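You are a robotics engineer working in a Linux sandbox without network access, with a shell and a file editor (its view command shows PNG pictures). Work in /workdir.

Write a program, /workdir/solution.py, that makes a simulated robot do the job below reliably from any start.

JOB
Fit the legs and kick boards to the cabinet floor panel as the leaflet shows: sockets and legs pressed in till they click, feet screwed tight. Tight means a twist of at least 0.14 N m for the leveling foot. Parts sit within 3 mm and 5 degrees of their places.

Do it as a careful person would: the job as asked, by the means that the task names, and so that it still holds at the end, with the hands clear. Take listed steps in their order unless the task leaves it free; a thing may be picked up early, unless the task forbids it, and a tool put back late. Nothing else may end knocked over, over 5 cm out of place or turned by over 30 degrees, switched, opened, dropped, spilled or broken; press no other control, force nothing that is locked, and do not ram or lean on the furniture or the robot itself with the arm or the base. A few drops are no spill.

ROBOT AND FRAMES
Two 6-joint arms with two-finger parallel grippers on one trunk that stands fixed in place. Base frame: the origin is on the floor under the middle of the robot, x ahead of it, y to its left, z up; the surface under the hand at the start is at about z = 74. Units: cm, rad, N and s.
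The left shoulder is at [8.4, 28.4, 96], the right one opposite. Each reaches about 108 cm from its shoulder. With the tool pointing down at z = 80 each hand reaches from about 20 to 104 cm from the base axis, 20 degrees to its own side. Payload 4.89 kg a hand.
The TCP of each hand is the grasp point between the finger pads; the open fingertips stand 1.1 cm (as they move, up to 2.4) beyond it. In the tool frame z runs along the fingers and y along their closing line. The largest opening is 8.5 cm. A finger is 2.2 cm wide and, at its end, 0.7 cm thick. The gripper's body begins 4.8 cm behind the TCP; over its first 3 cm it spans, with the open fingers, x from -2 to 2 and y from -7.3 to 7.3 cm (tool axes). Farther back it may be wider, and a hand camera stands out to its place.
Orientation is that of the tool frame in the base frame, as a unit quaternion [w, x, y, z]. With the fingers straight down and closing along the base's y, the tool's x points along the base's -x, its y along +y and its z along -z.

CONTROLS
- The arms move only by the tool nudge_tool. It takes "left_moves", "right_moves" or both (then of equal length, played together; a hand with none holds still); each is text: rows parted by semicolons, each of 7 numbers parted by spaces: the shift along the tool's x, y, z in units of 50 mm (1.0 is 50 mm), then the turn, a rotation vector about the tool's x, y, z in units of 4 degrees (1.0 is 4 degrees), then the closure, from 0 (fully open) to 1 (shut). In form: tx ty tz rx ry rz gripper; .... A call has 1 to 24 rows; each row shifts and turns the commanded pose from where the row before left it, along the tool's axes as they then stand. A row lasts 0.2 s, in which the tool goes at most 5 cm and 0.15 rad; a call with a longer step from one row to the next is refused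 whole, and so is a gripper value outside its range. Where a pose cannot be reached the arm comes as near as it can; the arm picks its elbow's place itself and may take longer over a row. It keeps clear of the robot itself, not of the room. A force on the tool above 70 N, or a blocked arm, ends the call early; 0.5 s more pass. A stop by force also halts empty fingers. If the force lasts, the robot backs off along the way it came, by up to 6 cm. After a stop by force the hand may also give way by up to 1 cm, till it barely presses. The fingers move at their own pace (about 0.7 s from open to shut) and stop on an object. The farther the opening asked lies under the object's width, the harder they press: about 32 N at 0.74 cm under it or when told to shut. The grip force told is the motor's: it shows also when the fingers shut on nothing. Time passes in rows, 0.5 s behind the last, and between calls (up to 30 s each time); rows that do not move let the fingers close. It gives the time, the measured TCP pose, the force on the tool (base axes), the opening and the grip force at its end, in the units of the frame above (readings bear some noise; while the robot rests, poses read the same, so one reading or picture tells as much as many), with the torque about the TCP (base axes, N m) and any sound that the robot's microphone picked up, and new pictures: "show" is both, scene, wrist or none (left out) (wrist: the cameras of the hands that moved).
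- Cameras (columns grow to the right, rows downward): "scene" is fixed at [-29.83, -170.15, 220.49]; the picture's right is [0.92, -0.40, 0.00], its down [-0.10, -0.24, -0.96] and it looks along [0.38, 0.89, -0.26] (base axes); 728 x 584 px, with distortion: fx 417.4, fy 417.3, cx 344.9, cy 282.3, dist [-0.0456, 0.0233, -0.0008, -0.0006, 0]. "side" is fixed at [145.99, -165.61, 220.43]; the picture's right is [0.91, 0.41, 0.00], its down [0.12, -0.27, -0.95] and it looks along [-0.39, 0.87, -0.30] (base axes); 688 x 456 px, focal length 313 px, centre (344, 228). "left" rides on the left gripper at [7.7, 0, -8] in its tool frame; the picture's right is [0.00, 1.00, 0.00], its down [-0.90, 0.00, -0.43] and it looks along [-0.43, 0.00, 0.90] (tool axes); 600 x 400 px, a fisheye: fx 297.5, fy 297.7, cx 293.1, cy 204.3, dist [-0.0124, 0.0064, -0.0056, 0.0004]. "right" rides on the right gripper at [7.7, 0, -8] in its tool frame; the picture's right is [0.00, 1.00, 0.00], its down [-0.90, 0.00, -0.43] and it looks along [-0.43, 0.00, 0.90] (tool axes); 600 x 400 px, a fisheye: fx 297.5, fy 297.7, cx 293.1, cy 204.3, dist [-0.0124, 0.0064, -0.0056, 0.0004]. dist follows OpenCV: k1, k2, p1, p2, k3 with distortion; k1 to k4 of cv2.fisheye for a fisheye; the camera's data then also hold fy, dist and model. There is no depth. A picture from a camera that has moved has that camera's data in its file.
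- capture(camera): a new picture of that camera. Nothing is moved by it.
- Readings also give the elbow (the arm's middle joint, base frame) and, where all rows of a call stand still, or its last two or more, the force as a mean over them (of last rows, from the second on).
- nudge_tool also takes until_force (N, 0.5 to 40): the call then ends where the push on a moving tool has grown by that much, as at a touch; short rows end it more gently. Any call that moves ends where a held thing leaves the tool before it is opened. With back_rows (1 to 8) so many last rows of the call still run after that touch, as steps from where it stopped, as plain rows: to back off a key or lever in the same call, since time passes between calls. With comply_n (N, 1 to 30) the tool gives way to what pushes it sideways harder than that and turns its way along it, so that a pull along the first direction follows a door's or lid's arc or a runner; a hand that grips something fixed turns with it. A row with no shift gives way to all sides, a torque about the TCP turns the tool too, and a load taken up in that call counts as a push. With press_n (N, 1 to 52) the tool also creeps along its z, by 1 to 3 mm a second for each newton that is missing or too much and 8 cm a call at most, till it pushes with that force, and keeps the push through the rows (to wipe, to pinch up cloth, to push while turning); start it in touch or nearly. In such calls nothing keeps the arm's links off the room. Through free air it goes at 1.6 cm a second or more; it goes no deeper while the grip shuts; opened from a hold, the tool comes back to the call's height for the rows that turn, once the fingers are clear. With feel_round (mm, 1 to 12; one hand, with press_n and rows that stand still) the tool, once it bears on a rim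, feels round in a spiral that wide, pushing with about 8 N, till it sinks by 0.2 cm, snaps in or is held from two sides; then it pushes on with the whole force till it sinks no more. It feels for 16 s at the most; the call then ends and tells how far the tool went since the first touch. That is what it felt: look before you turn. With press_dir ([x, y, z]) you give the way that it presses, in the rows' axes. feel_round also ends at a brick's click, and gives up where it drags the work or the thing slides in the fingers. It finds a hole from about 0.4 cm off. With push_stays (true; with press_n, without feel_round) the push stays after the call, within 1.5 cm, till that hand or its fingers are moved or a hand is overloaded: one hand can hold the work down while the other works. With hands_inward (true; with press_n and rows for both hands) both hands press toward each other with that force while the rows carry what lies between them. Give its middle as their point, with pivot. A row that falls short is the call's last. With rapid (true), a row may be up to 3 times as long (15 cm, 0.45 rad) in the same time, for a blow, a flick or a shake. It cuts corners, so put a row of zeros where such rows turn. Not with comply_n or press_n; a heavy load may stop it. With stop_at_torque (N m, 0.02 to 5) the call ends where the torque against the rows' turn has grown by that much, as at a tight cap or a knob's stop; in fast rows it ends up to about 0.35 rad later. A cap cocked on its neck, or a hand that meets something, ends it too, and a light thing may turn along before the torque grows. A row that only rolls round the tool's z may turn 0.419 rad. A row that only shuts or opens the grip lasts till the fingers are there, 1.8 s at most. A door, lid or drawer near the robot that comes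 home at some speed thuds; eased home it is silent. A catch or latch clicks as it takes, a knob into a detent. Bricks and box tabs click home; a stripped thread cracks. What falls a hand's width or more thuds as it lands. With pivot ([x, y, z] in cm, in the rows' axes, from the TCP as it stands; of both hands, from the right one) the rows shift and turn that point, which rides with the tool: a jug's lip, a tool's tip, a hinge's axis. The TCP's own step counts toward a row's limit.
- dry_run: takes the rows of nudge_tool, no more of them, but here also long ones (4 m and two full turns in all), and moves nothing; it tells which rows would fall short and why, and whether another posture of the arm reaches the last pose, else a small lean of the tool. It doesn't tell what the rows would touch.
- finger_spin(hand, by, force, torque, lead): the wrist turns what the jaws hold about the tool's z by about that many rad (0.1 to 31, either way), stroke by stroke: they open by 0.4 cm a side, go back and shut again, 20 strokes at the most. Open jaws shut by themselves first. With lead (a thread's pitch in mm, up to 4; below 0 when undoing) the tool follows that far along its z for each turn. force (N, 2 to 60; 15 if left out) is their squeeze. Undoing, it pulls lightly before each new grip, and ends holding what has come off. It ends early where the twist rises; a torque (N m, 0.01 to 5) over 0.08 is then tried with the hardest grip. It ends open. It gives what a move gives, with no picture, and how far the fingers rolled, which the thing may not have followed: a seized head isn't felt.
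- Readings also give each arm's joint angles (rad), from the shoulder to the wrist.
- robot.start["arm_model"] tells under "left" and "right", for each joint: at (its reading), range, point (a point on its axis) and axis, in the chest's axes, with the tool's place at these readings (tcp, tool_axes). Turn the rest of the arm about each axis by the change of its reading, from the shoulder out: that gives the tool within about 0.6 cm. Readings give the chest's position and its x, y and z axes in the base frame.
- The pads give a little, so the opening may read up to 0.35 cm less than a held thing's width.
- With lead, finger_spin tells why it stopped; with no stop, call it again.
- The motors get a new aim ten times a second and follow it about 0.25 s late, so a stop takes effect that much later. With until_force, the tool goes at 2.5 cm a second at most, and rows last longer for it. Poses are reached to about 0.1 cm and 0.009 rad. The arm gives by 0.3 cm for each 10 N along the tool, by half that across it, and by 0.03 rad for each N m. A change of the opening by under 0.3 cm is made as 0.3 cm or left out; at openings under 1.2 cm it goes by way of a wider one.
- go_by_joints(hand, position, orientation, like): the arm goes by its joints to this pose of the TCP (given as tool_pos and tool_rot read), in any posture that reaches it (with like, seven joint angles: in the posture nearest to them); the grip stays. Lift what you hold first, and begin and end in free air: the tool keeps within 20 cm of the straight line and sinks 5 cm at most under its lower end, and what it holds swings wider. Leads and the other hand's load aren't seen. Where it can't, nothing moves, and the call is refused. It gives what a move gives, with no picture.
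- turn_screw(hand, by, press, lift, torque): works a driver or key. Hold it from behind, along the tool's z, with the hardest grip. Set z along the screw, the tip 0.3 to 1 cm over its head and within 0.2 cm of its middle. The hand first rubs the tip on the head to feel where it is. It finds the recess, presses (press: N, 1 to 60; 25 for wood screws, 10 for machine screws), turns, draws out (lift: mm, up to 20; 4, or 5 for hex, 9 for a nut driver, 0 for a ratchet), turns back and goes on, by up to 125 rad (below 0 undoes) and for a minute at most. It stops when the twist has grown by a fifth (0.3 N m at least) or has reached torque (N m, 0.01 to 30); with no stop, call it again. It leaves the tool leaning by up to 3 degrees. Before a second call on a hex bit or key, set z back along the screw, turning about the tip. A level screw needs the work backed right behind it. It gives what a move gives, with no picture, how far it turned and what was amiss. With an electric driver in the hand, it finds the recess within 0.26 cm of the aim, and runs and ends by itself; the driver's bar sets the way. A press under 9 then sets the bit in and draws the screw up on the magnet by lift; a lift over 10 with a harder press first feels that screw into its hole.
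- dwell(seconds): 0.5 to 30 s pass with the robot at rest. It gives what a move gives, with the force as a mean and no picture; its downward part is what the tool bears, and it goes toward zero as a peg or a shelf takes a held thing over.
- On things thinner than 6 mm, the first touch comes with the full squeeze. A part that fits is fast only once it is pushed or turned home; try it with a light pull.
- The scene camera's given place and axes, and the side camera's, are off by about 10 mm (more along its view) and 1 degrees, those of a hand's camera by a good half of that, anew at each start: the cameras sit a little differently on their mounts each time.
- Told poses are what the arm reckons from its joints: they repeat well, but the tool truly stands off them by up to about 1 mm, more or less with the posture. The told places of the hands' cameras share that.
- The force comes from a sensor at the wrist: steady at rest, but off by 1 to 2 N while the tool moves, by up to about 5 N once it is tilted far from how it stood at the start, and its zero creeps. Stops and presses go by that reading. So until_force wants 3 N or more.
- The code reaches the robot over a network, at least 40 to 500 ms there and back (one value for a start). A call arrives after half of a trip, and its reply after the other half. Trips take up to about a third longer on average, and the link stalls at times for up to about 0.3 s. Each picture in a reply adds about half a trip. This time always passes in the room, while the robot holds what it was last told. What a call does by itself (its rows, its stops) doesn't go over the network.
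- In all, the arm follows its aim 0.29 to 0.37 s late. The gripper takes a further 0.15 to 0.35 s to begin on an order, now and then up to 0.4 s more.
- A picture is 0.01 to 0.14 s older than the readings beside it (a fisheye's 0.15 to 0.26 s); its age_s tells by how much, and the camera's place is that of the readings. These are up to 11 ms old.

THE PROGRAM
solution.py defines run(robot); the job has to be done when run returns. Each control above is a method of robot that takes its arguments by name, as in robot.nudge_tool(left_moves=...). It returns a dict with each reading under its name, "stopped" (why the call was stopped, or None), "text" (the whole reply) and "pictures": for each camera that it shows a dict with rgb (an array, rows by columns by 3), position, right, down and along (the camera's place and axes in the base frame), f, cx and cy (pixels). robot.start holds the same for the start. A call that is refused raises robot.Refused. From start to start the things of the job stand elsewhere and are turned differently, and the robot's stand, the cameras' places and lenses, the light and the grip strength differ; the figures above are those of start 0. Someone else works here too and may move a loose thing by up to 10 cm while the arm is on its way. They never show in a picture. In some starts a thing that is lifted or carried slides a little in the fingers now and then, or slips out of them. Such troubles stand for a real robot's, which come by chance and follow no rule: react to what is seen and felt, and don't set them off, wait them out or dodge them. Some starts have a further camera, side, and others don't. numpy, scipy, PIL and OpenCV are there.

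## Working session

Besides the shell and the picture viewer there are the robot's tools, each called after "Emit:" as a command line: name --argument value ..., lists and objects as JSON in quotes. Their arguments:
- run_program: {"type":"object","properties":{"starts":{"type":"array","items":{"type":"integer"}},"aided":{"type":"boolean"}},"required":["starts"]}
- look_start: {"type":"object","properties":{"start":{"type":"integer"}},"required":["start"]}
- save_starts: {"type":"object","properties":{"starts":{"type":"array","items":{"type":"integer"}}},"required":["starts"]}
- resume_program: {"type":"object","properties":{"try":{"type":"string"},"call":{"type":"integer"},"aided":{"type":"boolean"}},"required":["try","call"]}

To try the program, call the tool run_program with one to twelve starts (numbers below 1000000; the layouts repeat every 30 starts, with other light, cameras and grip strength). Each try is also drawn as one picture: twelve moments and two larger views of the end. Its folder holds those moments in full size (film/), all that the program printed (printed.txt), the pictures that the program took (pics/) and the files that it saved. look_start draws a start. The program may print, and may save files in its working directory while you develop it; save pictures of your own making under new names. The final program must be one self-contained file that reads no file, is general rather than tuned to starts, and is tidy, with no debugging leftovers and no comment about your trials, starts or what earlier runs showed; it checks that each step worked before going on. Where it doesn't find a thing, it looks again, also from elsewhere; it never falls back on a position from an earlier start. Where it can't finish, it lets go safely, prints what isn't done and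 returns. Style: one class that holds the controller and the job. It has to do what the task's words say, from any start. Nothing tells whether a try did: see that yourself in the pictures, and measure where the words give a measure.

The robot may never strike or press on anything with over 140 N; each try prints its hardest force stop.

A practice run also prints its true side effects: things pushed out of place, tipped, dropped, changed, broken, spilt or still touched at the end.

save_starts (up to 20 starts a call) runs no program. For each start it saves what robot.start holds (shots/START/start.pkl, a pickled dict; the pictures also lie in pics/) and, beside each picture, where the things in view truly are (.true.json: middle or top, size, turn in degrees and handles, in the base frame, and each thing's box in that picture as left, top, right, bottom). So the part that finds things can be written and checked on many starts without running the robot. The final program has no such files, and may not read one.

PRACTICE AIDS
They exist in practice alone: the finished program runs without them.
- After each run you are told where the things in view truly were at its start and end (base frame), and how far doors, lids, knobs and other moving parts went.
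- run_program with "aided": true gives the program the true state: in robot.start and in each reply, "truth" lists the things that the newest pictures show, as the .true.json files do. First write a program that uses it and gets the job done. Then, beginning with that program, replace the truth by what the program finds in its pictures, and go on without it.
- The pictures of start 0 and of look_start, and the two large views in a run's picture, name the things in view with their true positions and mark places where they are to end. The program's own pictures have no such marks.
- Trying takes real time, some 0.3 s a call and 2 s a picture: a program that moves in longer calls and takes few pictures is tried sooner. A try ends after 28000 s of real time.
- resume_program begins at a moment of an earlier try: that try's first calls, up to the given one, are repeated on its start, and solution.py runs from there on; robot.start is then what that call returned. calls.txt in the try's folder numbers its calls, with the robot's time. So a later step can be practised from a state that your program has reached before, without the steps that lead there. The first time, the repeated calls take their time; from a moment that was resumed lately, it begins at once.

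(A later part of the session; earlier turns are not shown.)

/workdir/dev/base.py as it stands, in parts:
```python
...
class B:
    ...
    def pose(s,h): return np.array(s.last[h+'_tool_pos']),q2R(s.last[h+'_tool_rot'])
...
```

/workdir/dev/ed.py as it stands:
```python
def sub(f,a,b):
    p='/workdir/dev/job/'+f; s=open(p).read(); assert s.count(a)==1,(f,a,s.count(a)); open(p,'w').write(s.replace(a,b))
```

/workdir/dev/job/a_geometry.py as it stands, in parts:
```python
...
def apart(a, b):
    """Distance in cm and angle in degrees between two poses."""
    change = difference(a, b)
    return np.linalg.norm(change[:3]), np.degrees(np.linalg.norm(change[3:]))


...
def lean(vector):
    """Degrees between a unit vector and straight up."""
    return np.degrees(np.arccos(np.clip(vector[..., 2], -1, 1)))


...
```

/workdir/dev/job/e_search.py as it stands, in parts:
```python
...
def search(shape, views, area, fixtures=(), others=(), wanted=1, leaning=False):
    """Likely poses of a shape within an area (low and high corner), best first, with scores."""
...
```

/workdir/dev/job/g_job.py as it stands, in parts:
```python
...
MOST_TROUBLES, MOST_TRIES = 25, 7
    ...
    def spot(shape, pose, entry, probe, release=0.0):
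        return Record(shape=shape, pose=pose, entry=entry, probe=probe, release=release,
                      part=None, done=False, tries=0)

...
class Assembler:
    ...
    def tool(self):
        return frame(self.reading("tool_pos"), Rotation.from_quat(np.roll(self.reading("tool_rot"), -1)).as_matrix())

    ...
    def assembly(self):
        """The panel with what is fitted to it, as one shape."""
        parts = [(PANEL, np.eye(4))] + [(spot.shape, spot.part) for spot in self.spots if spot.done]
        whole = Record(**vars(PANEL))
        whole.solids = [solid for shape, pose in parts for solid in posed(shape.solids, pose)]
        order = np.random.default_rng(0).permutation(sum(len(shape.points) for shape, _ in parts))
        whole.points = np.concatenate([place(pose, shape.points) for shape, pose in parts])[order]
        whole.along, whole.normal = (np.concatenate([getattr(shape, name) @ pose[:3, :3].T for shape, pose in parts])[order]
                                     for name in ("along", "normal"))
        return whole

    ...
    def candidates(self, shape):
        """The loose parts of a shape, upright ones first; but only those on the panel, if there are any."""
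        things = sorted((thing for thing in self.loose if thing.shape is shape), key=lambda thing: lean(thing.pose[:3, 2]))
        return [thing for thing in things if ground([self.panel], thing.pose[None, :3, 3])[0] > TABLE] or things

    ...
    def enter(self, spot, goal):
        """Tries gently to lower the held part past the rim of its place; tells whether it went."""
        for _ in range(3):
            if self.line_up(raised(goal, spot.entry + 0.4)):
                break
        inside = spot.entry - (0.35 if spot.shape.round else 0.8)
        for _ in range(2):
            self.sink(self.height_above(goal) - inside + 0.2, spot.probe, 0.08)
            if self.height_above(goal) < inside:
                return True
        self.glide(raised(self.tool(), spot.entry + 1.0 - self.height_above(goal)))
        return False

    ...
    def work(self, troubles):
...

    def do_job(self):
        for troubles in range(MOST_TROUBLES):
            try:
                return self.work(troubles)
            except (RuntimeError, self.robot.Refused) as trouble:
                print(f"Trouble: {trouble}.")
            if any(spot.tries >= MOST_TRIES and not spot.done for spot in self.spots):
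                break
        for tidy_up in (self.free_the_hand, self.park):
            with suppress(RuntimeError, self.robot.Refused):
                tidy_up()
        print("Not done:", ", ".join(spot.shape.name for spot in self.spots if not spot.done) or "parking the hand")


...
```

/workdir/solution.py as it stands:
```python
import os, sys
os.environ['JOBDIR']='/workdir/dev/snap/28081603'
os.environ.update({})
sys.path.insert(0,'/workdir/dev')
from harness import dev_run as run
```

```bash
cd /workdir/dev; sed -n '/^\[  5[0-9] /,/^\[ 101 /p' ../runs/032_start228/log.txt | cut -c1-260 | tail -32; sed -n 60,92p ../runs/032_start228/calls.txt | cut -c1-200; cat job/f_plan.py
```

```text
[  53  167.3    92]   sink 0.94 12 free r p [ 92.23 -18.3   79.25] F [-1.9 -0.2  6.1] T [ 0.   -0.11  0.  ] gap 4.09 
[  53  167.3    92] enter True -0.63 lined [-0.04  0.04 -0.01] [ 0.53 -0.03  0.01]
[  54  172.1    92]   sound heard: snap
[  54  172.1    92]   sink 0.87 28.0 free r p [ 92.27 -18.27  78.45] F [-5.3 -1.  23. ] T [0.04 0.06 0.01] gap 4.09 
[  54  172.1    92]   release at -0.23
[  56  176.8    92] secure True
[  56  176.8    92] ===== socket [8.5 9.5]
[  56  176.8    92] plan right socket [64.92 18.96 75.97] tilt 13.0 az -179.8 cost 0.7 final True open 6.1 lean 8->20 cam [-9.96  2.67  6.91] tcp [-0.33  0.09  2.03] goal [92.31  0.65 76.58] (0.1s)
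[  61  189.0    92] take [64.91 19.   75.96] tilt 13.6 az 170.6 moved [0.04 3.25] score [0.62] gap 3.99 38.6 F [0.2 0.5 1.2] | truth d [-0.09 -0.    0.06] yaw 92.0 tilt 3
[  66  199.1    93]   held d [ 0.06 -0.04 -0.04] [ -0.73 -15.55  -0.87] score [0.31 0.48 0.57 0.58 0.58] | truth d [ 0.01 -0.06  0.09] yaw -15.0 tilt 16
[  66  199.1    93]   panel d [-0.03 -0.   -0.03] [-0.01  0.05  0.01] score 0.71 | truth d [ 0.06 -0.03  0.04] yaw -90.0 tilt 0
[  72  209.3    93]   sink 1.20 12 stop r p [91.89  0.42 79.84] F [-0.9  1.5  2.3] T [-0.22 -0.09 -0.03] gap 3.95 in row 17 (right hand): force; 's line, as far along as the to
[  73  212.2    93]   sink 0.64 12 stop r p [91.87  0.42 79.84] F [-0.3  1.2  1.5] T [-0.2  -0.06 -0.02] gap 3.95 in row 11 (right hand): force; 's line, as far along as the to
[  74  213.7    93] enter False 0.98 lined [-0.46 -0.39  0.25] [ 4.39 -3.22 -0.05]
[  77  216.8    93]   held d [ 0.   -0.01  0.11] [-0.15 -0.53  0.3 ] score [0.48 0.49 0.49 0.51 0.49] | truth d [ 0.03  0.04 -0.02] yaw -14.0 tilt 0
[  77  216.8    93]   panel d [-0.01 -0.01 -0.06] [-0.    0.   -0.03] score 0.72 | truth d [ 0.05 -0.04 -0.03] yaw -90.0 tilt 0
[  84  230.5    93]   sink 2.26 12 stop r p [90.72 -1.38 79.77] F [-1.   0.7  1.5] T [-0.11 -0.1  -0.02] gap 3.95 in row 11 (right hand): force; 's line, as far along as the to
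[  85  233.2    93]   sink 0.55 12 stop r p [90.7  -1.38 79.77] F [-0.7  0.8  0.7] T [-0.11 -0.08 -0.01] gap 3.95 in row 10 (right hand): force; 's line, as far along as the to
[  86  234.5    94] enter False 0.98 lined [-1.67 -2.34  1.31] [ 0.74 -0.86 -0.12]
[  89  238.8    94] TROUBLE the hand was stopped on its way
[  96  251.7    96]   panel d [ 0.03 -0.03  0.05] [-0.06 -0.09 -0.04] score 0.73 | truth d [ 0.08 -0.07  0.02] yaw -90.0 tilt 0
[  99  258.8    96]   held d [-0.05  0.12 -0.06] [-1.2   0.39  0.37] score [0.57 0.53 0.54] | truth d [ 0.08 -0.05 -0.04] yaw -167.0 tilt 31
[ 101  263.9    96]   row STOP err [0.22 0.61] r p [83.76 -6.2  79.3 ] F [ 1.   1.5 -0.7] T [-0.12  0.16  0.06] gap 3.95 in row 14 (right hand): force; 's line, as far along as the to
60 187.4 s nudge_tool
61 189.0 s nudge_tool
62 191.5 s nudge_tool
63 192.7 s nudge_tool
64 196.9 s nudge_tool
65 199.1 s nudge_tool
66 199.2 s capture
67 201.2 s nudge_tool
68 202.1 s nudge_tool
69 203.3 s nudge_tool
70 204.3 s nudge_tool
71 205.2 s nudge_tool
72 209.3 s nudge_tool
73 212.2 s nudge_tool
74 213.7 s nudge_tool
75 215.0 s nudge_tool
76 216.8 s nudge_tool
77 216.9 s capture
78 218.3 s nudge_tool
79 219.3 s nudge_tool
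80 220.2 s nudge_tool
81 221.2 s nudge_tool
82 222.1 s nudge_tool
83 227.7 s nudge_tool
84 230.5 s nudge_tool
85 233.2 s nudge_tool
86 234.5 s nudge_tool
87 235.7 s nudge_tool
88 237.3 s nudge_tool
89 238.8 s nudge_tool
90 240.3 s nudge_tool
91 243.2 s nudge_tool
92 243.3 s capture


# --------------------------------------------------------------------------------- grasps

CAMERA, CAMERA_AIM = np.array([7.7, 0, -8]), unit(np.array([-0.22, 0, 0.975]))
LEANS = [sign * float(angle) for angle in (10, 20, 30, 40, 50, 60, 70, 90, 110, 135) for sign in (1, -1)] + [0.0]
ARM_RADIUS, STAND_OFF, LIFT = 6.5, 7.0, 4.0
NO_LOAD = np.zeros((0, 4))


def ball_room(solids, centres, radii):
    """The least distance (up to 3 cm) of each row of balls from the solids."""
    room = np.full(centres.shape[:-1], 3.0)
    radii = np.broadcast_to(radii, room.shape)
    low, high = (bound(centres.reshape(-1, 3), 0) for bound in (np.min, np.max))
    for solid in solids:
        middle, extent = solid.pose[:3, 3], np.abs(solid.pose[:3, :3]) @ solid.half + 3
        if (np.abs(np.clip(middle, low, high) - middle) < extent + ARM_RADIUS).all():
            near = np.logical_and.reduce([np.abs(centres[..., i] - middle[i]) < radii + extent[i] for i in range(3)])
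            room[near] = np.minimum(room[near], clearance([solid], centres[near]) - radii[near])
    return room.min(-1)


def make_grips(shape, contacts, depths, makeshift=((), (), ())):
    """Tool poses in a shape's axes that grip it, at all leans about the closing line.

    A contact is a pose between the pads (y along the closing line), the width there, and the
    cost of fitting the part from that grip. A depth is how far the fingertips reach past it.
    The makeshift contacts, depths and leans only get a part out of a tight place, or turn it over.
    """
    holds = [(*contact, depth, 0.8 * (max(depths) - depth), tilt)
             for contact, depth, tilt in product(contacts, depths, LEANS)]
    holds += [(*contact, np.inf, depth, 10 - 6 * depth, sign * tilt)
              for contact, depth, tilt, sign in product(*makeshift, (1.0, -1.0))]
    grips = []
    for contact, width, unhandy, depth, shallow, tilt in holds:
        pose = contact @ turn(Y, tilt) @ DOWN @ shift(0, 0, depth - fingertip(width))
        balls = hand_balls(width + 0.5)
        centres = place(pose @ shift(0, 0, -np.array([0, 1.5, 3])), balls[:, :3])
        if ball_room(shape.solids, centres, balls[:, 3] + 0.5 * (balls[:, 3] > 1)).min() > 0.1:
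            camera_aside = np.hypot(*(place(pose, CAMERA[None])[0] - contact[:3, 3])[:2])
            grips.append((pose, width, shallow, unhandy + 3 * np.exp(-(camera_aside / 4) ** 2)))
    return Record(**dict(zip(("poses", "widths", "shallow", "unhandy"), map(np.array, zip(*grips)))))


def both_ways(contacts):
    return [(pose @ turn(Z, flip), *rest) for pose, *rest in contacts for flip in (0.0, 180.0)]


def board_grips(board):
    middle = board.rings[:, 0].mean()
    edge = [(shift(middle, 0, 2.2) @ turn(Z, flip) @ shift(-aside, 0, 0), 1.2, unhandy)
            for flip in (0.0, 180.0) for aside, unhandy in ((2, 0), (0, 0.5))]
    rings = both_ways([(frame(ring + 0.45 * Z) @ turn(Z, 90.0), 4.1, np.inf) for ring in board.rings])
    off_centre = both_ways([(shift(middle + aside, 0, 2.2), 1.2) for aside in (-4.5, 4.5)])
    return make_grips(board, edge + rings, (1.2,), (off_centre, (1.2, 0.2), (5, 25, 45)))


ACROSS, FROM_BELOW = (70, 90, 110), (90, 110, 125, 140, 155)
SOCKET.grips = make_grips(SOCKET, [(shift(0, 0, 1.1), 4.1, 0)], (0.6, 0.9, 1.2),
                          ([(shift(0, 0, -0.55), 5.4)], (0.8, 0.4), FROM_BELOW))
FOOT.grips = make_grips(FOOT, [(shift(0, 0, 1.1), 4.82, 0)], (0.3, 0.6, 0.9),
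                        ([(shift(0, 0, -1.2), 1.6)], (0.6, 0.3), FROM_BELOW))
LEG.grips = make_grips(
    LEG, [(shift(0, 0, 2.4), 3.16, 0), (shift(0, 0, 0.5), 3.16, 0.3)], (0.7, 1.1, 1.8),
    ([(shift(0, 0, z) @ turn(Z, roll), 3.16) for z in (0, -3.3, 3.3) for roll in (0.0, 7.5)],
     (0.7, 0.3, -0.1, -0.4), ACROSS))
FRONT_BOARD.grips, SIDE_BOARD.grips = board_grips(FRONT_BOARD), board_grips(SIDE_BOARD)
CONNECTOR.grips = make_grips(
    CONNECTOR, both_ways(
        [(shift(0, 0.6, 2.6), 3.1, 0), (shift(0.8, 0.6, 2.6), 3.1, 1),
         (shift(0.6, 0, 2.6) @ turn(Z, 90.0), 3.1, 0), (shift(0.6, 0.8, 2.6) @ turn(Z, 90.0), 3.1, 1),
         (shift(0.6, 0.6, 2.6) @ turn(Z, 45.0), 4.38, 4)]), (0.5, 1.0),
    (both_ways([(shift(0.6, 0.6, z) @ turn(Z, roll + askew), max(width, 3.55) if askew else width)
                for z, askew in ((0, 0), (3.3, 0), (1.5, 14), (1.5, -14))
                for roll, width in ((0.0, 3.1), (90.0, 3.1), (45.0, 4.3))]), (0.7, 0.0), ACROSS))


def load_balls(held):
    """Small balls, in the tool's axes, on the edges of what the hand holds."""
    points = place(held.pose, held.shape.points[thinned(held.shape.points, 1.2)])
    return np.c_[points, np.full(len(points), 0.2)]


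def nearest_twin(shape, goal, pose):
    """The pose that is the same as the goal for this shape, and takes the least turning."""
    if shape.round:
        axis = np.cross(pose[:3, 2], goal[:3, 2])
        angle = np.degrees(np.arctan2(np.linalg.norm(axis), pose[:3, 2] @ goal[:3, 2]))
        return frame(goal[:3, 3], (turn(unit(axis), angle) @ pose)[:3, :3])
    return min(goal @ shape.twins, key=lambda twin: apart(twin, pose)[1])


# ------------------------------------------------------------------------------- planning

GIVE = np.array([0.015, 0.015, 0.03])
VIEW_TURNS = (turn(turn(Z, np.arange(0, 360, 15.0))[:, None, :3, 1], np.arange(0, 55, 9.0))[:, :, None]
              @ LEG.twins @ DOWN).reshape(-1, 4, 4)


def pressing(tool, force):
    """The pose to command so that the springy arm bears straight down with this force at tool."""
    return moved(tool, tool[..., :3, :3] @ (GIVE * tool[2, :3]) * -force)


def leeway(hand, tools, gap, scene, load=NO_LOAD):
    """For each tool pose: the room to the ground, the room to other things, and the joints' slack."""
    arm, balls = solve_arm(hand, tools), np.r_[hand_balls(gap), load]
    centres = np.concatenate([place(tools, balls[:, :3]), arm.balls], -2)
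    radii = np.r_[balls[:, 3] + 0.4 * (balls[:, 3] > 1), np.full(arm.balls.shape[-2], ARM_RADIUS)]
    return np.stack([ball_room(scene.ground, centres, radii), ball_room(scene.things, centres, radii),
                     arm.slack], -1)


def posture_costs(hand, tools):
    """A cost for leaning the tool; infinite where it is out of reach."""
    tilt = lean(-tools[..., :3, 2])
    return np.where((solve_arm(hand, tools).slack > 0.05) & (tilt < 72), (tilt / 32) ** 2, np.inf)


def handling_costs(hand, tools, width, opening, rise, scene):
    """A cost for taking or leaving a thing at each tool pose, where it rises or sinks so far."""
    costs = posture_costs(hand, tools)
    good = np.isfinite(costs)
    if good.any():
        empty = tools[good, None] @ shift(0, 0, -np.array([0, 1.5, 3.5, STAND_OFF]))
        laden = raised(tools[good, None], np.array([0, 1.5, rise / 2, rise]))
        ground_room, room, slack = np.minimum(leeway(hand, empty, opening, scene).min(1),
                                              leeway(hand, laden, width, scene).min(1)).T
        narrow = 6 * np.maximum(0.9 - room, 0) ** 2 + 25 * np.maximum(0.3 - slack, 0) ** 2
        costs[good] += np.where((ground_room > 0.08) & (room > 0.15) & (slack > 0.05), narrow, np.inf)
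    for snag in scene.snags:
        costs += 4 * (np.linalg.norm((tools - snag) * (4, 4, 4, 1), axis=(1, 2)) < 3)
    return costs


def roll_costs(hand, before, after):
    """A small cost for the wrist's roll between each pair of tool poses."""
    rolls = [solve_arm(hand, tools).angles[:, 3] for tools in (before, after)]
    return 0.08 * np.abs(rolls[0][:, None] - rolls[1])


def least_costs(hand, shape, poses):
    """For each pose of a shape and each of its grips, the least cost of the arm's posture."""
    tools = shape.twins[:, None] @ shape.grips.poses
    return np.reshape([posture_costs(hand, pose @ tools).min(0) for pose in poses], (-1, tools.shape[1]))


def plan_transfer(hand, now, thing, target, scene, margin, limit):
    """The cheapest grip, with the tool poses for taking a thing and leaving it at one of the
    target's poses; None if all cost more than the limit."""
    shape, grips, best = thing.shape, thing.shape.grips, None
    grip_costs = grips.shallow + (grips.unhandy if target.final else 0)
    bounds = (grip_costs + least_costs(hand, shape, thing.pose[None])[0]
              + (least_costs(hand, shape, target.poses) + target.costs[:, None]).min(0, initial=np.inf))
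    goals = (target.poses[:, None] @ shape.twins).reshape(-1, 4, 4)
    for index in np.argsort(bounds):
        if bounds[index] > limit - 0.2:
            break
        picks, puts = thing.pose @ shape.twins @ grips.poses[index], goals @ grips.poses[index]
        sizes = grips.widths[index], grips.widths[index] + margin
        pick_costs = handling_costs(hand, picks, *sizes, LIFT, scene) + roll_costs(hand, now[None], picks)[0]
        if pick_costs.min() + grip_costs[index] < limit:
            put_costs = handling_costs(hand, puts, *sizes, target.rise, scene)
            if shape is FOOT and target.final:
                put_costs += 12 / max(np.isfinite(put_costs).sum(), 0.5)
            costs = (grip_costs[index] + pick_costs[:, None] + roll_costs(hand, picks, puts)
                     + put_costs + np.repeat(target.costs, len(shape.twins)))
            pick, put = np.unravel_index(costs.argmin(), costs.shape)
            if costs[pick, put] < limit:
                limit = costs[pick, put]
                best = Record(hand=hand, thing=thing, cost=limit, pick=picks[pick], final=target.final,
                              goal=puts[put] @ inverse(picks[pick]) @ thing.pose, width=sizes[0], opening=sizes[1])
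    return best


def resting_places(shape, fixtures, scene):
    """Poses in which a shape can be put down on the panel or the rack, clear of other things."""
    spots = {"panel": list(product((0, 5), (0, -4, 4))), "rack": list(product((0, -9, 9), (4, 9)))}
    poses = []
    for fixture, rest in product(fixtures, shape.rests[:shape.steady]):
        half = fixture.shape.solids[0].half
        yaws = np.arange(0.0, 360, 360 if shape.round and rest[2, 2] > 0.99 else 15 if shape.size > 6 else 45)
        for x, y in spots.get(fixture.shape.name, ()):
            placed = shift(x, y, half[2]) @ turn(Z, yaws) @ rest
            points = place(placed, shape.body[:120])
            supported = ((np.abs(points[..., :2]) < half[:2]).all(-1) | (points[..., 2] > half[2] + 2)).all(-1)
            free = ball_room(scene.things, place(fixture.pose, points), 0) > 1.2
            poses += list(fixture.pose @ placed[supported & free])
    return np.array(poses).reshape(-1, 4, 4)


def plan_drag(hand, thing, scene, fixtures):
    """A pose with the shut fingertips on a thing, and a level shift that brings it into the open; or None."""
    solids, middle = scene.ground + scene.things, thing.pose[:3, 3]
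    column = middle + np.mgrid[-1:1.1:0.5, -1:1.1:0.5, -2:5:0.1].reshape(3, -1).T
    top = column[clearance(solids_of([thing]), column) < 0.05, 2].max()
    tools = shift(*middle[:2], top) @ VIEW_TURNS[::5] @ shift(0, 0, -fingertip(0))
    costs = handling_costs(hand, tools, 0, 0, LIFT, scene)
    tools = tools[np.argsort(costs)[:min(60, np.isfinite(costs).sum())]]
    compass = turn(Z, heading(thing.pose[:3, 2]) + np.arange(0, 360, 7.5))[:, :3, 0]
    offsets = np.concatenate([length * compass for length in (3, 5, 8, 12, 16, 21)])
    ends = middle + offsets
    floor = ground(fixtures, middle[None])[0]
    spots = (ends * (1, 1, 0) + (floor + 0.7) * Z)[:, None]
    hemmed_in = hidden(solids, spots + np.r_[4.5 * compass, 9 * compass + 6 * Z], spots).mean(-1)
    rolling = np.abs(np.cross(offsets, thing.pose[:3, 2])[:, 2]) * (thing.shape is LEG)
    costs = (10 * hemmed_in + 0.06 * np.linalg.norm(offsets, axis=1) + 0.5 * rolling
             + 0.2 * np.maximum(np.abs(ends[:, 0] - 76) - 12, 0))
    points = place(thing.pose, thing.shape.points[:150])
    least = min(clearance(solids, points).min(), 0) - 0.2
    for index in np.argsort(costs) if len(tools) else ():
        way = offsets[index] * np.linspace(0, 1, 12)[1:, None, None]
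        if (ends[index, 0] > min(middle[0], 55 + thing.shape.size) and ground(fixtures, ends[index, None])[0] == floor
                and clearance(solids, points + way).min() > least):
            free = (leeway(hand, moved(tools, way), 0, scene) > [0.1, 0.2, 0.05]).all((0, 2))
            if free.any():
                return tools[free.argmax()], offsets[index]
    return None


def sweep(hand, start, end):
    """Poses along a straight line, with the wrist's angles changing evenly."""
    angles = solve_arm(hand, np.array([start, end])).angles

    def poses(count):
        share = np.linspace(0, 1, count + 1)[:, None]
        return frame(start[:3, 3] + share * (end - start)[:3, 3],
                     wrist_rotation(hand, angles[0] + share * (angles[1] - angles[0])))

    probe = poses(8)
    length, degrees = 8 * np.max([apart(*pair) for pair in zip(probe, probe[1:])], 0)
    return poses(int(np.ceil(max(length / 4, degrees / 7.6, 1))))[1:]


def plan_route(hand, start, end, gap, scene, load):
    """Three stretches (up, across, down) that lead from start to end clear of everything, or None.

    On the way across there is room for a load to slide down in the fingers.
    """
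    wanted, sag = np.array([1.0, 1.3, 0.0]), 2.5 if len(load) else 0
    at_ends = np.minimum(leeway(hand, np.array([start, end]), gap, scene, load) - [0.15, 0.15, 0.02], wanted)
    axis = PAN_AXIS[:2] * [1, SIDE[hand]]
    for rise, radius in sorted(product((0, 2.5, 5, 8, 12, 17, 24), (120, 92, 84, 76, 66)),
                               key=lambda pair: pair[0] + max(100 - pair[1], 0) / 2):
        corners = []
        for pose in (start, end):
            out = pose[:2, 3] - axis
            height = max(pose[2, 3], min(start[2, 3], end[2, 3]) + rise)
            corners.append(frame([*(axis + out * min(1, radius / np.linalg.norm(out))), height], pose[:3, :3]))
        up, across, down = between(start, corners[0], 2), sweep(hand, *corners), between(corners[1], end, 2)
        demands = ((up, at_ends[0]), (across, np.r_[wanted[:2], at_ends[:, 2].min()]), (down, at_ends[1]),
                   (raised(across, -sag), np.array([0.5, 0.5, -np.inf])))
        if all((leeway(hand, poses, gap, scene, load) >= least).all() for poses, least in demands):
            return up, across, down
    return None


def plan_view(hand, target, distance, azimuth, slant, lowest, gap, scene, load):
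    """The tool pose, no lower than lowest, that best shows a point from about that direction."""
    wish = turn(Z, float(azimuth))
    back = -VIEW_TURNS[:, :3, :3] @ CAMERA_AIM
    tools = moved(VIEW_TURNS, target + distance * back - VIEW_TURNS[:, :3, :3] @ CAMERA)
    tools = moved(tools, back * (np.maximum(lowest - tools[:, 2, 3], 0) / back[:, 2])[:, None])
    off = np.degrees(np.arccos(np.clip(back @ (wish @ turn(Y, float(slant)))[:3, 2], -1, 1)))
    costs = ((off / 10) ** 2 + 3 * (1 - tools[:, :3, 0] @ wish[:3, 0]) + posture_costs(hand, tools) / 2
             + 20 * hidden(scene.things, target + 3 * back, target + distance * back))
    for batch in np.array_split(np.argsort(costs)[:np.isfinite(costs).sum()], 30):
        if len(batch):
            free = (leeway(hand, tools[batch], gap, scene, load) > [2, 2, 0.12]).all(-1)
            if free.any():
                return tools[batch][free][0]
    return None
```

```bash
cd /workdir/dev; python3 - <<'E'
from ed import sub
sub('g_job.py','''                break
        inside = spot.entry - (0.35 if spot.shape.round else 0.8)
''','''                break
        if apart(self.tool(), self.aim)[0] > 0.45:
            raise RuntimeError(f"the {spot.shape.name} does not reach its place in this grip")
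        inside = spot.entry - (0.35 if spot.shape.round else 0.8)
''')
E
grep -h 'enter ' ../runs/0{27,28,30,32}_*/log.txt | python3 -c "
import sys,re,numpy as np
E=[]
for l in sys.stdin:
    m=re.search(r'lined \[([^\]]*)\]',l)
    if m: E.append(np.linalg.norm([float(x) for x in m.group(1).split()]))
E=np.sort(E); print(len(E),np.percentile(E,[50,90,99]),E[-10:])"; cat job/a_geometry.py job/b_solids.py; cat build.py
```

```text
779 [0.05744563 0.09949874 0.1348615 ] [0.13038405 0.13453624 0.13601471 0.13638182 0.13928388 0.1421267
 0.143527   0.14866069 0.65283995 3.15920876]
"""Fits sockets, legs, kick boards, corner connector and feet to a cabinet floor panel.

The hand cameras are calibrated on the panel's holes. Every part is then found by matching the
edges of a small solid model in several pictures. Grasps and paths are chosen with the arms'
kinematics and the same solids, and each step is checked by sight, sound or feel.
Lengths are in cm, poses are 4 x 4 matrices in the robot's base frame.
"""
import re
from contextlib import suppress
from itertools import product
from types import SimpleNamespace as Record

import cv2
import numpy as np
from scipy.optimize import least_squares
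from scipy.spatial.transform import Rotation

X, Y, Z = np.eye(3)
SIDE = {"left": 1, "right": -1}


# ---------------------------------------------------------------------------------- poses

def unit(v):
    return v / (np.linalg.norm(v, axis=-1, keepdims=True) + 1e-12)


def frame(position=(0, 0, 0), rotation=np.eye(3)):
    """A pose, or a stack of poses, from positions and rotation matrices."""
    position, rotation = np.asarray(position, float), np.asarray(rotation, float)
    pose = np.zeros(np.broadcast_shapes(position.shape[:-1], rotation.shape[:-2]) + (4, 4))
    pose[..., :3, :3], pose[..., :3, 3], pose[..., 3, 3] = rotation, position, 1
    return pose


def shift(x, y, z):
    return frame(np.stack(np.broadcast_arrays(x, y, z), -1))


def turn(axis, degrees):
    vectors = np.radians(degrees)[..., None] * np.asarray(axis, float)
    matrices = Rotation.from_rotvec(vectors.reshape(-1, 3)).as_matrix()
    return frame(rotation=matrices.reshape(vectors.shape + (3,)))


def inverse(pose):
    back = np.swapaxes(pose[..., :3, :3], -1, -2)
    return frame(-(back @ pose[..., :3, 3:])[..., 0], back)


def place(pose, points):
    """Points given in a pose's axes, in the outer axes."""
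    return points @ np.swapaxes(pose[..., :3, :3], -1, -2) + pose[..., None, :3, 3]


def moved(pose, offset):
    """The pose shifted along the outer axes."""
    return frame(pose[..., :3, 3] + offset, pose[..., :3, :3])


def varied(pose, change):
    """The pose shifted by change[:3] and turned about its origin by change[3:] (outer axes)."""
    spin = Rotation.from_rotvec(change[..., 3:].reshape(-1, 3)).as_matrix()
    spin = spin.reshape(change.shape[:-1] + (3, 3))
    return frame(pose[..., :3, 3] + change[..., :3], spin @ pose[..., :3, :3])


def difference(start, end):
    """The change that varied() needs to bring start to end."""
    spin = Rotation.from_matrix(end[:3, :3] @ start[:3, :3].T).as_rotvec()
    return np.r_[end[:3, 3] - start[:3, 3], spin]


def apart(a, b):
    """Distance in cm and angle in degrees between two poses."""
    change = difference(a, b)
    return np.linalg.norm(change[:3]), np.degrees(np.linalg.norm(change[3:]))


def between(start, end, step, angle=7.5):
    """Poses along the straight way from start (left out) to end."""
    length, degrees = apart(start, end)
    count = int(max(1, np.ceil(length / step), np.ceil(degrees / angle)))
    return varied(start, np.arange(1, count + 1)[:, None] / count * difference(start, end))


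def raised(pose, height):
    return moved(pose, np.multiply.outer(height, Z))


def heading(vector):
    return np.degrees(np.arctan2(vector[..., 1], vector[..., 0]))


def lean(vector):
    """Degrees between a unit vector and straight up."""
    return np.degrees(np.arccos(np.clip(vector[..., 2], -1, 1)))


DOWN = turn(Y, 180.0)


# ----------------------------------------------------------------------------------- arms

PAN_AXIS = np.array([6.0, 42.0, 96.0])
UPPER_ARM, FOREARM, WRIST_ASIDE, WRIST_LINK, HAND_LENGTH = 42.5, 39.2, 13.4, 10.0, 24.2


def solve_arm(hand, tool):
    """Wrist angles (elbow up), the joints' least slack in rad, and centres of balls on the arm."""
    mirror = np.array([1, SIDE[hand], 1])
    x, z = tool[..., :3, 0] * mirror, tool[..., :3, 2] * mirror
    wrist = tool[..., :3, 3] * mirror - PAN_AXIS - HAND_LENGTH * z
    radius = np.maximum(np.hypot(wrist[..., 0], wrist[..., 1]), 20)
    pan = np.arctan2(wrist[..., 1], wrist[..., 0]) + np.arcsin(WRIST_ASIDE / radius)
    out = np.stack([np.cos(pan), np.sin(pan), 0 * pan], -1)
    aside = np.cross(Z, out)
    link = unit(np.cross(z, aside))
    knuckle = wrist - WRIST_LINK * link
    ahead, height = (knuckle * out).sum(-1), knuckle[..., 2]
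    bend = (ahead ** 2 + height ** 2 - UPPER_ARM ** 2 - FOREARM ** 2) / (2 * UPPER_ARM * FOREARM)
    elbow = np.arccos(np.clip(bend, -1, 1))
    lift = np.arctan2(ahead, height) - np.arctan2(FOREARM * np.sin(elbow),
                                                  UPPER_ARM + FOREARM * np.cos(elbow))
    pitch = np.pi / 2 - np.arctan2((link * out).sum(-1), link[..., 2])
    pitch = (pitch + np.pi) % (2 * np.pi) - np.pi
    swing = np.arccos(np.clip(-(z * aside).sum(-1), -1, 1))
    roll = np.arctan2((x * np.cross(z, link)).sum(-1), -(x * link).sum(-1))
    slack = np.min([elbow - 0.24, 2.45 - elbow, 1.15 - np.abs(swing - np.pi / 2),
                    2.95 - np.abs(roll), pitch + 1.1, 1.65 - pitch, radius / 30 - 1], 0)
    forearm_end = knuckle + 12.7 * aside
    along = np.sin(lift + elbow)[..., None] * out + np.cos(lift + elbow)[..., None] * Z
    balls = np.stack([wrist + 3 * z, wrist - 2 * z, wrist - 5 * link, knuckle, knuckle - 2 * link,
                      knuckle + 6 * aside, forearm_end, forearm_end - 8 * along,
                      forearm_end - 16 * along], -2)
    return Record(angles=np.stack([pan, pitch, swing, roll], -1), slack=slack,
                  balls=(balls + PAN_AXIS) * mirror)


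def wrist_rotation(hand, angles):
    """The tool's rotation for the pan, pitch, swing and roll that solve_arm gives."""
    pan, pitch, swing, roll = np.degrees(np.moveaxis(angles, -1, 0))
    pose = turn(Z, pan) @ turn(Y, -pitch) @ turn(X, swing - 90) @ turn(Z, roll) @ DOWN
    mirror = np.diag([1.0, SIDE[hand], 1.0])
    return mirror @ pose[..., :3, :3] @ mirror


def fingertip(gap):
    """How far the fingertips stand beyond the TCP at this opening."""
    return 2.4 - 1.3 * (gap / 8.5) ** 2.5


def hand_balls(gap):
    """Balls (x, y, z, radius in the tool's axes) that cover the hand at this opening."""
    y, tip = gap / 2, fingertip(gap)
    hinge = np.array([np.interp(gap, [0, 4.2, 8.5], values)
                      for values in ([5.6, 6.2, 6.3], [-6.2, -7.4, -8.7])])
    half = [(x, y + 0.35, tip - z, 0.35) for x in (-0.78, 0, 0.78) for z in (0.33, 1, 1.8, 2.6, 3.4)]
    half += [(x, y + 0.95, tip - z, 0.45) for x in (-0.6, 0.6) for z in (1.15, 2.1, 3.1, 4.1)]
    for x in (-0.75, 0.75):
        half += [(x, *(np.array([y + 2.3, tip - 5.0]) * (1 - t) + hinge * t), 0.9)
                 for t in (0, 0.33, 0.66, 1)]
        half += [(x * 1.6, y + 0.8, tip - 5.1, 0.8), (x * 1.6, y / 2 + 1.2, -5.0, 0.8)]
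        half += [(x, 1.2, -6.1, 1.35), (x, 2.8, -8.0, 1.4)]
    whole = [(0, 0, z, 3.9) for z in (-11.8, -14.5, -17.5)]
    whole += [(8.1, 0, -9.9, 2.1), (5.3, 0, -11.5, 1.3), (-4.3, 0, -9.3, 1.9), (-4.3, 0, -11, 1.9)]
    return np.array(half + [(x, -y, z, r) for x, y, z, r in half] + whole)


# --------------------------------------------------------------------------------- solids

def box(x, y, z):
    low, high = np.array([x, y, z], float).T
    return Record(pose=frame((low + high) / 2), half=(high - low) / 2, round=False, bore=0)


def rod(radius, z, bore=0, at=(0, 0)):
    return Record(pose=shift(*at, np.mean(z)), half=np.array([radius, radius, np.ptp(z) / 2]),
                  round=True, bore=bore)


def posed(solids, pose):
    return [Record(**{**vars(solid), "pose": pose @ solid.pose}) for solid in solids]


def local(solid, points):
    return (points - solid.pose[:3, 3]) @ solid.pose[:3, :3]


def clearance(solids, points):
    """Signed distance from each point to the nearest solid."""
    nearest = np.full(points.shape[:-1], 99.0)
    for solid in solids:
        p = local(solid, points)
        over = np.abs(p) - solid.half
        if solid.round:
            radius = np.hypot(p[..., 0], p[..., 1])
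            side = np.maximum(radius - solid.half[0], (solid.bore or -99) - radius)
            over = np.stack([side, over[..., 2]], -1)
        distance = np.linalg.norm(np.maximum(over, 0), axis=-1) + np.minimum(over.max(-1), 0)
        nearest = np.minimum(nearest, distance)
    return nearest


def hidden(solids, points, eyes, shrink=0.03):
    """Whether a solid lies between each point and the eye."""
    blocked = np.zeros(np.broadcast_shapes(points.shape, eyes.shape)[:-1], bool)
    for solid in solids:
        p = local(solid, points)
        ray = local(solid, eyes) - p + 1e-9
        half = solid.half - shrink
        if half.min() <= 0:
            continue
        middle, width = -p / ray, np.abs(half / ray)
        enter, leave = np.maximum((middle - width).max(-1), 0), np.minimum((middle + width).min(-1), 1)
        if solid.round:
            speed = (ray[..., :2] ** 2).sum(-1)
            middle = -(p[..., :2] * ray[..., :2]).sum(-1) / speed
            miss = (p[..., :2] ** 2).sum(-1) - middle ** 2 * speed
            outer, inner = (np.sqrt(np.maximum(radius ** 2 - miss, 0) / speed)
                            for radius in (half[0], solid.bore and solid.bore + shrink))
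            enter, leave = np.maximum(enter, middle - outer), np.minimum(leave, middle + outer)
            leave = np.where((enter >= middle - inner) & (leave <= middle + inner), -1, leave)
        blocked |= enter < leave
    return blocked


def edge_samples(solids, step):
    """Points on convex edges and on round walls: place, direction, and the wall's normal."""
    rows = []
    for solid in solids:
        def spread(axis):
            count = int(np.ceil(2 * solid.half[axis] ** 0.6 / step))
            return ((np.arange(count) + 0.5) / count * 2 - 1) * solid.half[axis]

        found = []
        if solid.round:
            for radius in filter(None, (solid.half[0], solid.bore)):
                for out in turn(Z, np.linspace(0, 360, max(12, int(6.3 * radius / step)), False))[:, :3, 0]:
                    found += [(radius * out + z * Z, np.cross(Z, out), 0 * Z)
                              for z in (-solid.half[2], solid.half[2])]
            for out in turn(Z, np.arange(0, 360, 7.5))[:, :3, 0]:
                found += [(solid.half[0] * out + z * Z, Z, out) for z in spread(2)]
        else:
            for axis, a, b in product(range(3), (-1, 1), (-1, 1)):
                along = np.eye(3)[axis]
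                corner = np.roll([0, a, b], axis) * solid.half
                found += [(corner + t * along, along, 0 * Z) for t in spread(axis)]
        found = np.array(found) @ solid.pose[:3, :3].T
        found[:, 0] += solid.pose[:3, 3]
        rows.append(found)
    points, along, normal = np.random.default_rng(0).permutation(np.concatenate(rows)).swapaxes(0, 1)
    first = unit(np.cross(along, [0.31, 0.57, 0.76]))
    angles = np.linspace(0.1, 0.1 + 2 * np.pi, 16, False)[:, None, None]
    ring = points + 0.008 * (np.cos(angles) * first + np.sin(angles) * np.cross(along, first))
    filled = (clearance(solids, ring) < 0).mean(0)
    keep = filled < np.where(normal.any(-1), 0.6, 0.35)
    return points[keep], along[keep], normal[keep]


def in_sight(shape, eyes):
    """Which of a shape's edge samples show from each eye (given in the shape's axes)."""
    facing = (unit(eyes[:, None] - shape.points) * shape.normal).sum(-1)
    seen = np.abs(facing) < 0.066
    eye, sample = np.nonzero(seen)
    seen[eye, sample] = ~hidden(shape.solids, shape.points[sample], eyes[eye])
    return seen


def thinned(points, cell):
    """Indices of the first point in each cell."""
    return np.sort(np.unique(np.floor(points / cell), axis=0, return_index=True)[1])
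import sys,glob,shutil,os,time
if sys.argv[1:2]==['dev']:
    d='/workdir/dev/snap/'+time.strftime('%d%H%M%S'); shutil.copytree('/workdir/dev/job',d)
    open('/workdir/solution.py','w').write(f"import os, sys\nos.environ['JOBDIR']={d!r}\nos.environ.update({dict(zip(('RESUME','PRE'),sys.argv[2:]))!r})\nsys.path.insert(0,'/workdir/dev')\nfrom harness import dev_run as run\n")
else:
    open('/workdir/solution.py','w').write(''.join(open(f).read() for f in sorted(glob.glob('/workdir/dev/job/[a-z]_*.py'))))
```

```bash
cd /workdir/dev; python3 - <<'E'
from ed import sub
sub('g_job.py','''    def do_job(self):
        for troubles in range(MOST_TROUBLES):
            try:
                return self.work(troubles)
            except (RuntimeError, self.robot.Refused) as trouble:
''','''    def do_job(self):
        failures = (RuntimeError, ValueError, self.robot.Refused)
        for troubles in range(MOST_TROUBLES):
            try:
                return self.work(troubles)
            except failures as trouble:
''')
sub('g_job.py','''            with suppress(RuntimeError, self.robot.Refused):''','''            with suppress(*failures):''')
E
cd ..; python3 dev/build.py; python3 - <<'E'
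import ast,re
s=open('/workdir/solution.py').read(); t=ast.parse(s)
print(len(s),s.count('\n'),[ (i+1,len(l)) for i,l in enumerate(s.split('\n')) if len(l)>120])
names=[n.name for n in ast.walk(t) if isinstance(n,(ast.FunctionDef,ast.ClassDef))]
for n in t.body:
    if isinstance(n,ast.Assign):
        names+=[x.id for x in ast.walk(n) if isinstance(x,ast.Name) and isinstance(x.ctx,ast.Store)]
print([n for n in set(names) if len(re.findall(r'\b'+n+r'\b',s))<2])
print([n.name for n in ast.walk(t) if isinstance(n,ast.ClassDef)])
print(re.findall(r'.*\b(?:open|truth|trial|debug|TODO)\b.*',s))
E
grep -n '#' solution.py | grep -v -- '----'
```

```text
100713 1930 [(1419, 124), (1502, 123)]
['run', '__init__']
['Assembler']
['    """A pose with the shut fingertips on a thing, and a level shift that brings it into the open; or None."""', '        """The open place of the earliest unfinished step that lies farthest from its hand\'s arm.']
277:# The table's height, and how far ahead its near edge lies at the most.
280:# Ranges of log colour relative to the panel's wood: green, red less green, blue less green.
348:LEAFLET.solids.append(box((-12, 30), (-21, 21), (-7, -0.2)))  # its stand
376:# In glare, wood and green look alike: such pixels are given a hue between the two.
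1061:# Zones that the hands keep out of, from the panel's middle: other furniture stands beside the table.
1069:# Where to look, from the panel's middle (ahead, to the hand's side), and from where (yaw, slant).
1074:# Offsets along and across the camera's view that are tried in turn when a part lands on a rim.
1078:# The foot's thread in cm a turn; the twists in N m that count as tight, and as the end of the thread.
1116:    # What is known of the room
1168:    # Moving the hand
1252:    # Looking
1477:    # Taking and leaving parts
1617:    # Fitting parts
1880:    # The whole job
```

```bash
cd /workdir/dev; python3 - <<'E'
from ed import sub
sub('g_job.py','''        whole.along, whole.normal = (np.concatenate([getattr(shape, name) @ pose[:3, :3].T for shape, pose in parts])[order]
                                     for name in ("along", "normal"))
''','''        whole.along = np.concatenate([shape.along @ pose[:3, :3].T for shape, pose in parts])[order]
        whole.normal = np.concatenate([shape.normal @ pose[:3, :3].T for shape, pose in parts])[order]
''')
sub('g_job.py','''        things = sorted((thing for thing in self.loose if thing.shape is shape), key=lambda thing: lean(thing.pose[:3, 2]))
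''','''        things = [thing for thing in self.loose if thing.shape is shape]
        things.sort(key=lambda thing: lean(thing.pose[:3, 2]))
''')
E
cd ..; python3 dev/build.py; python3 -c "import solution; print('ok')"; awk 'length>120' solution.py; cp solution.py dev/keep/solution_033.py; rm -rf __pycache__
```

```text
ok
```

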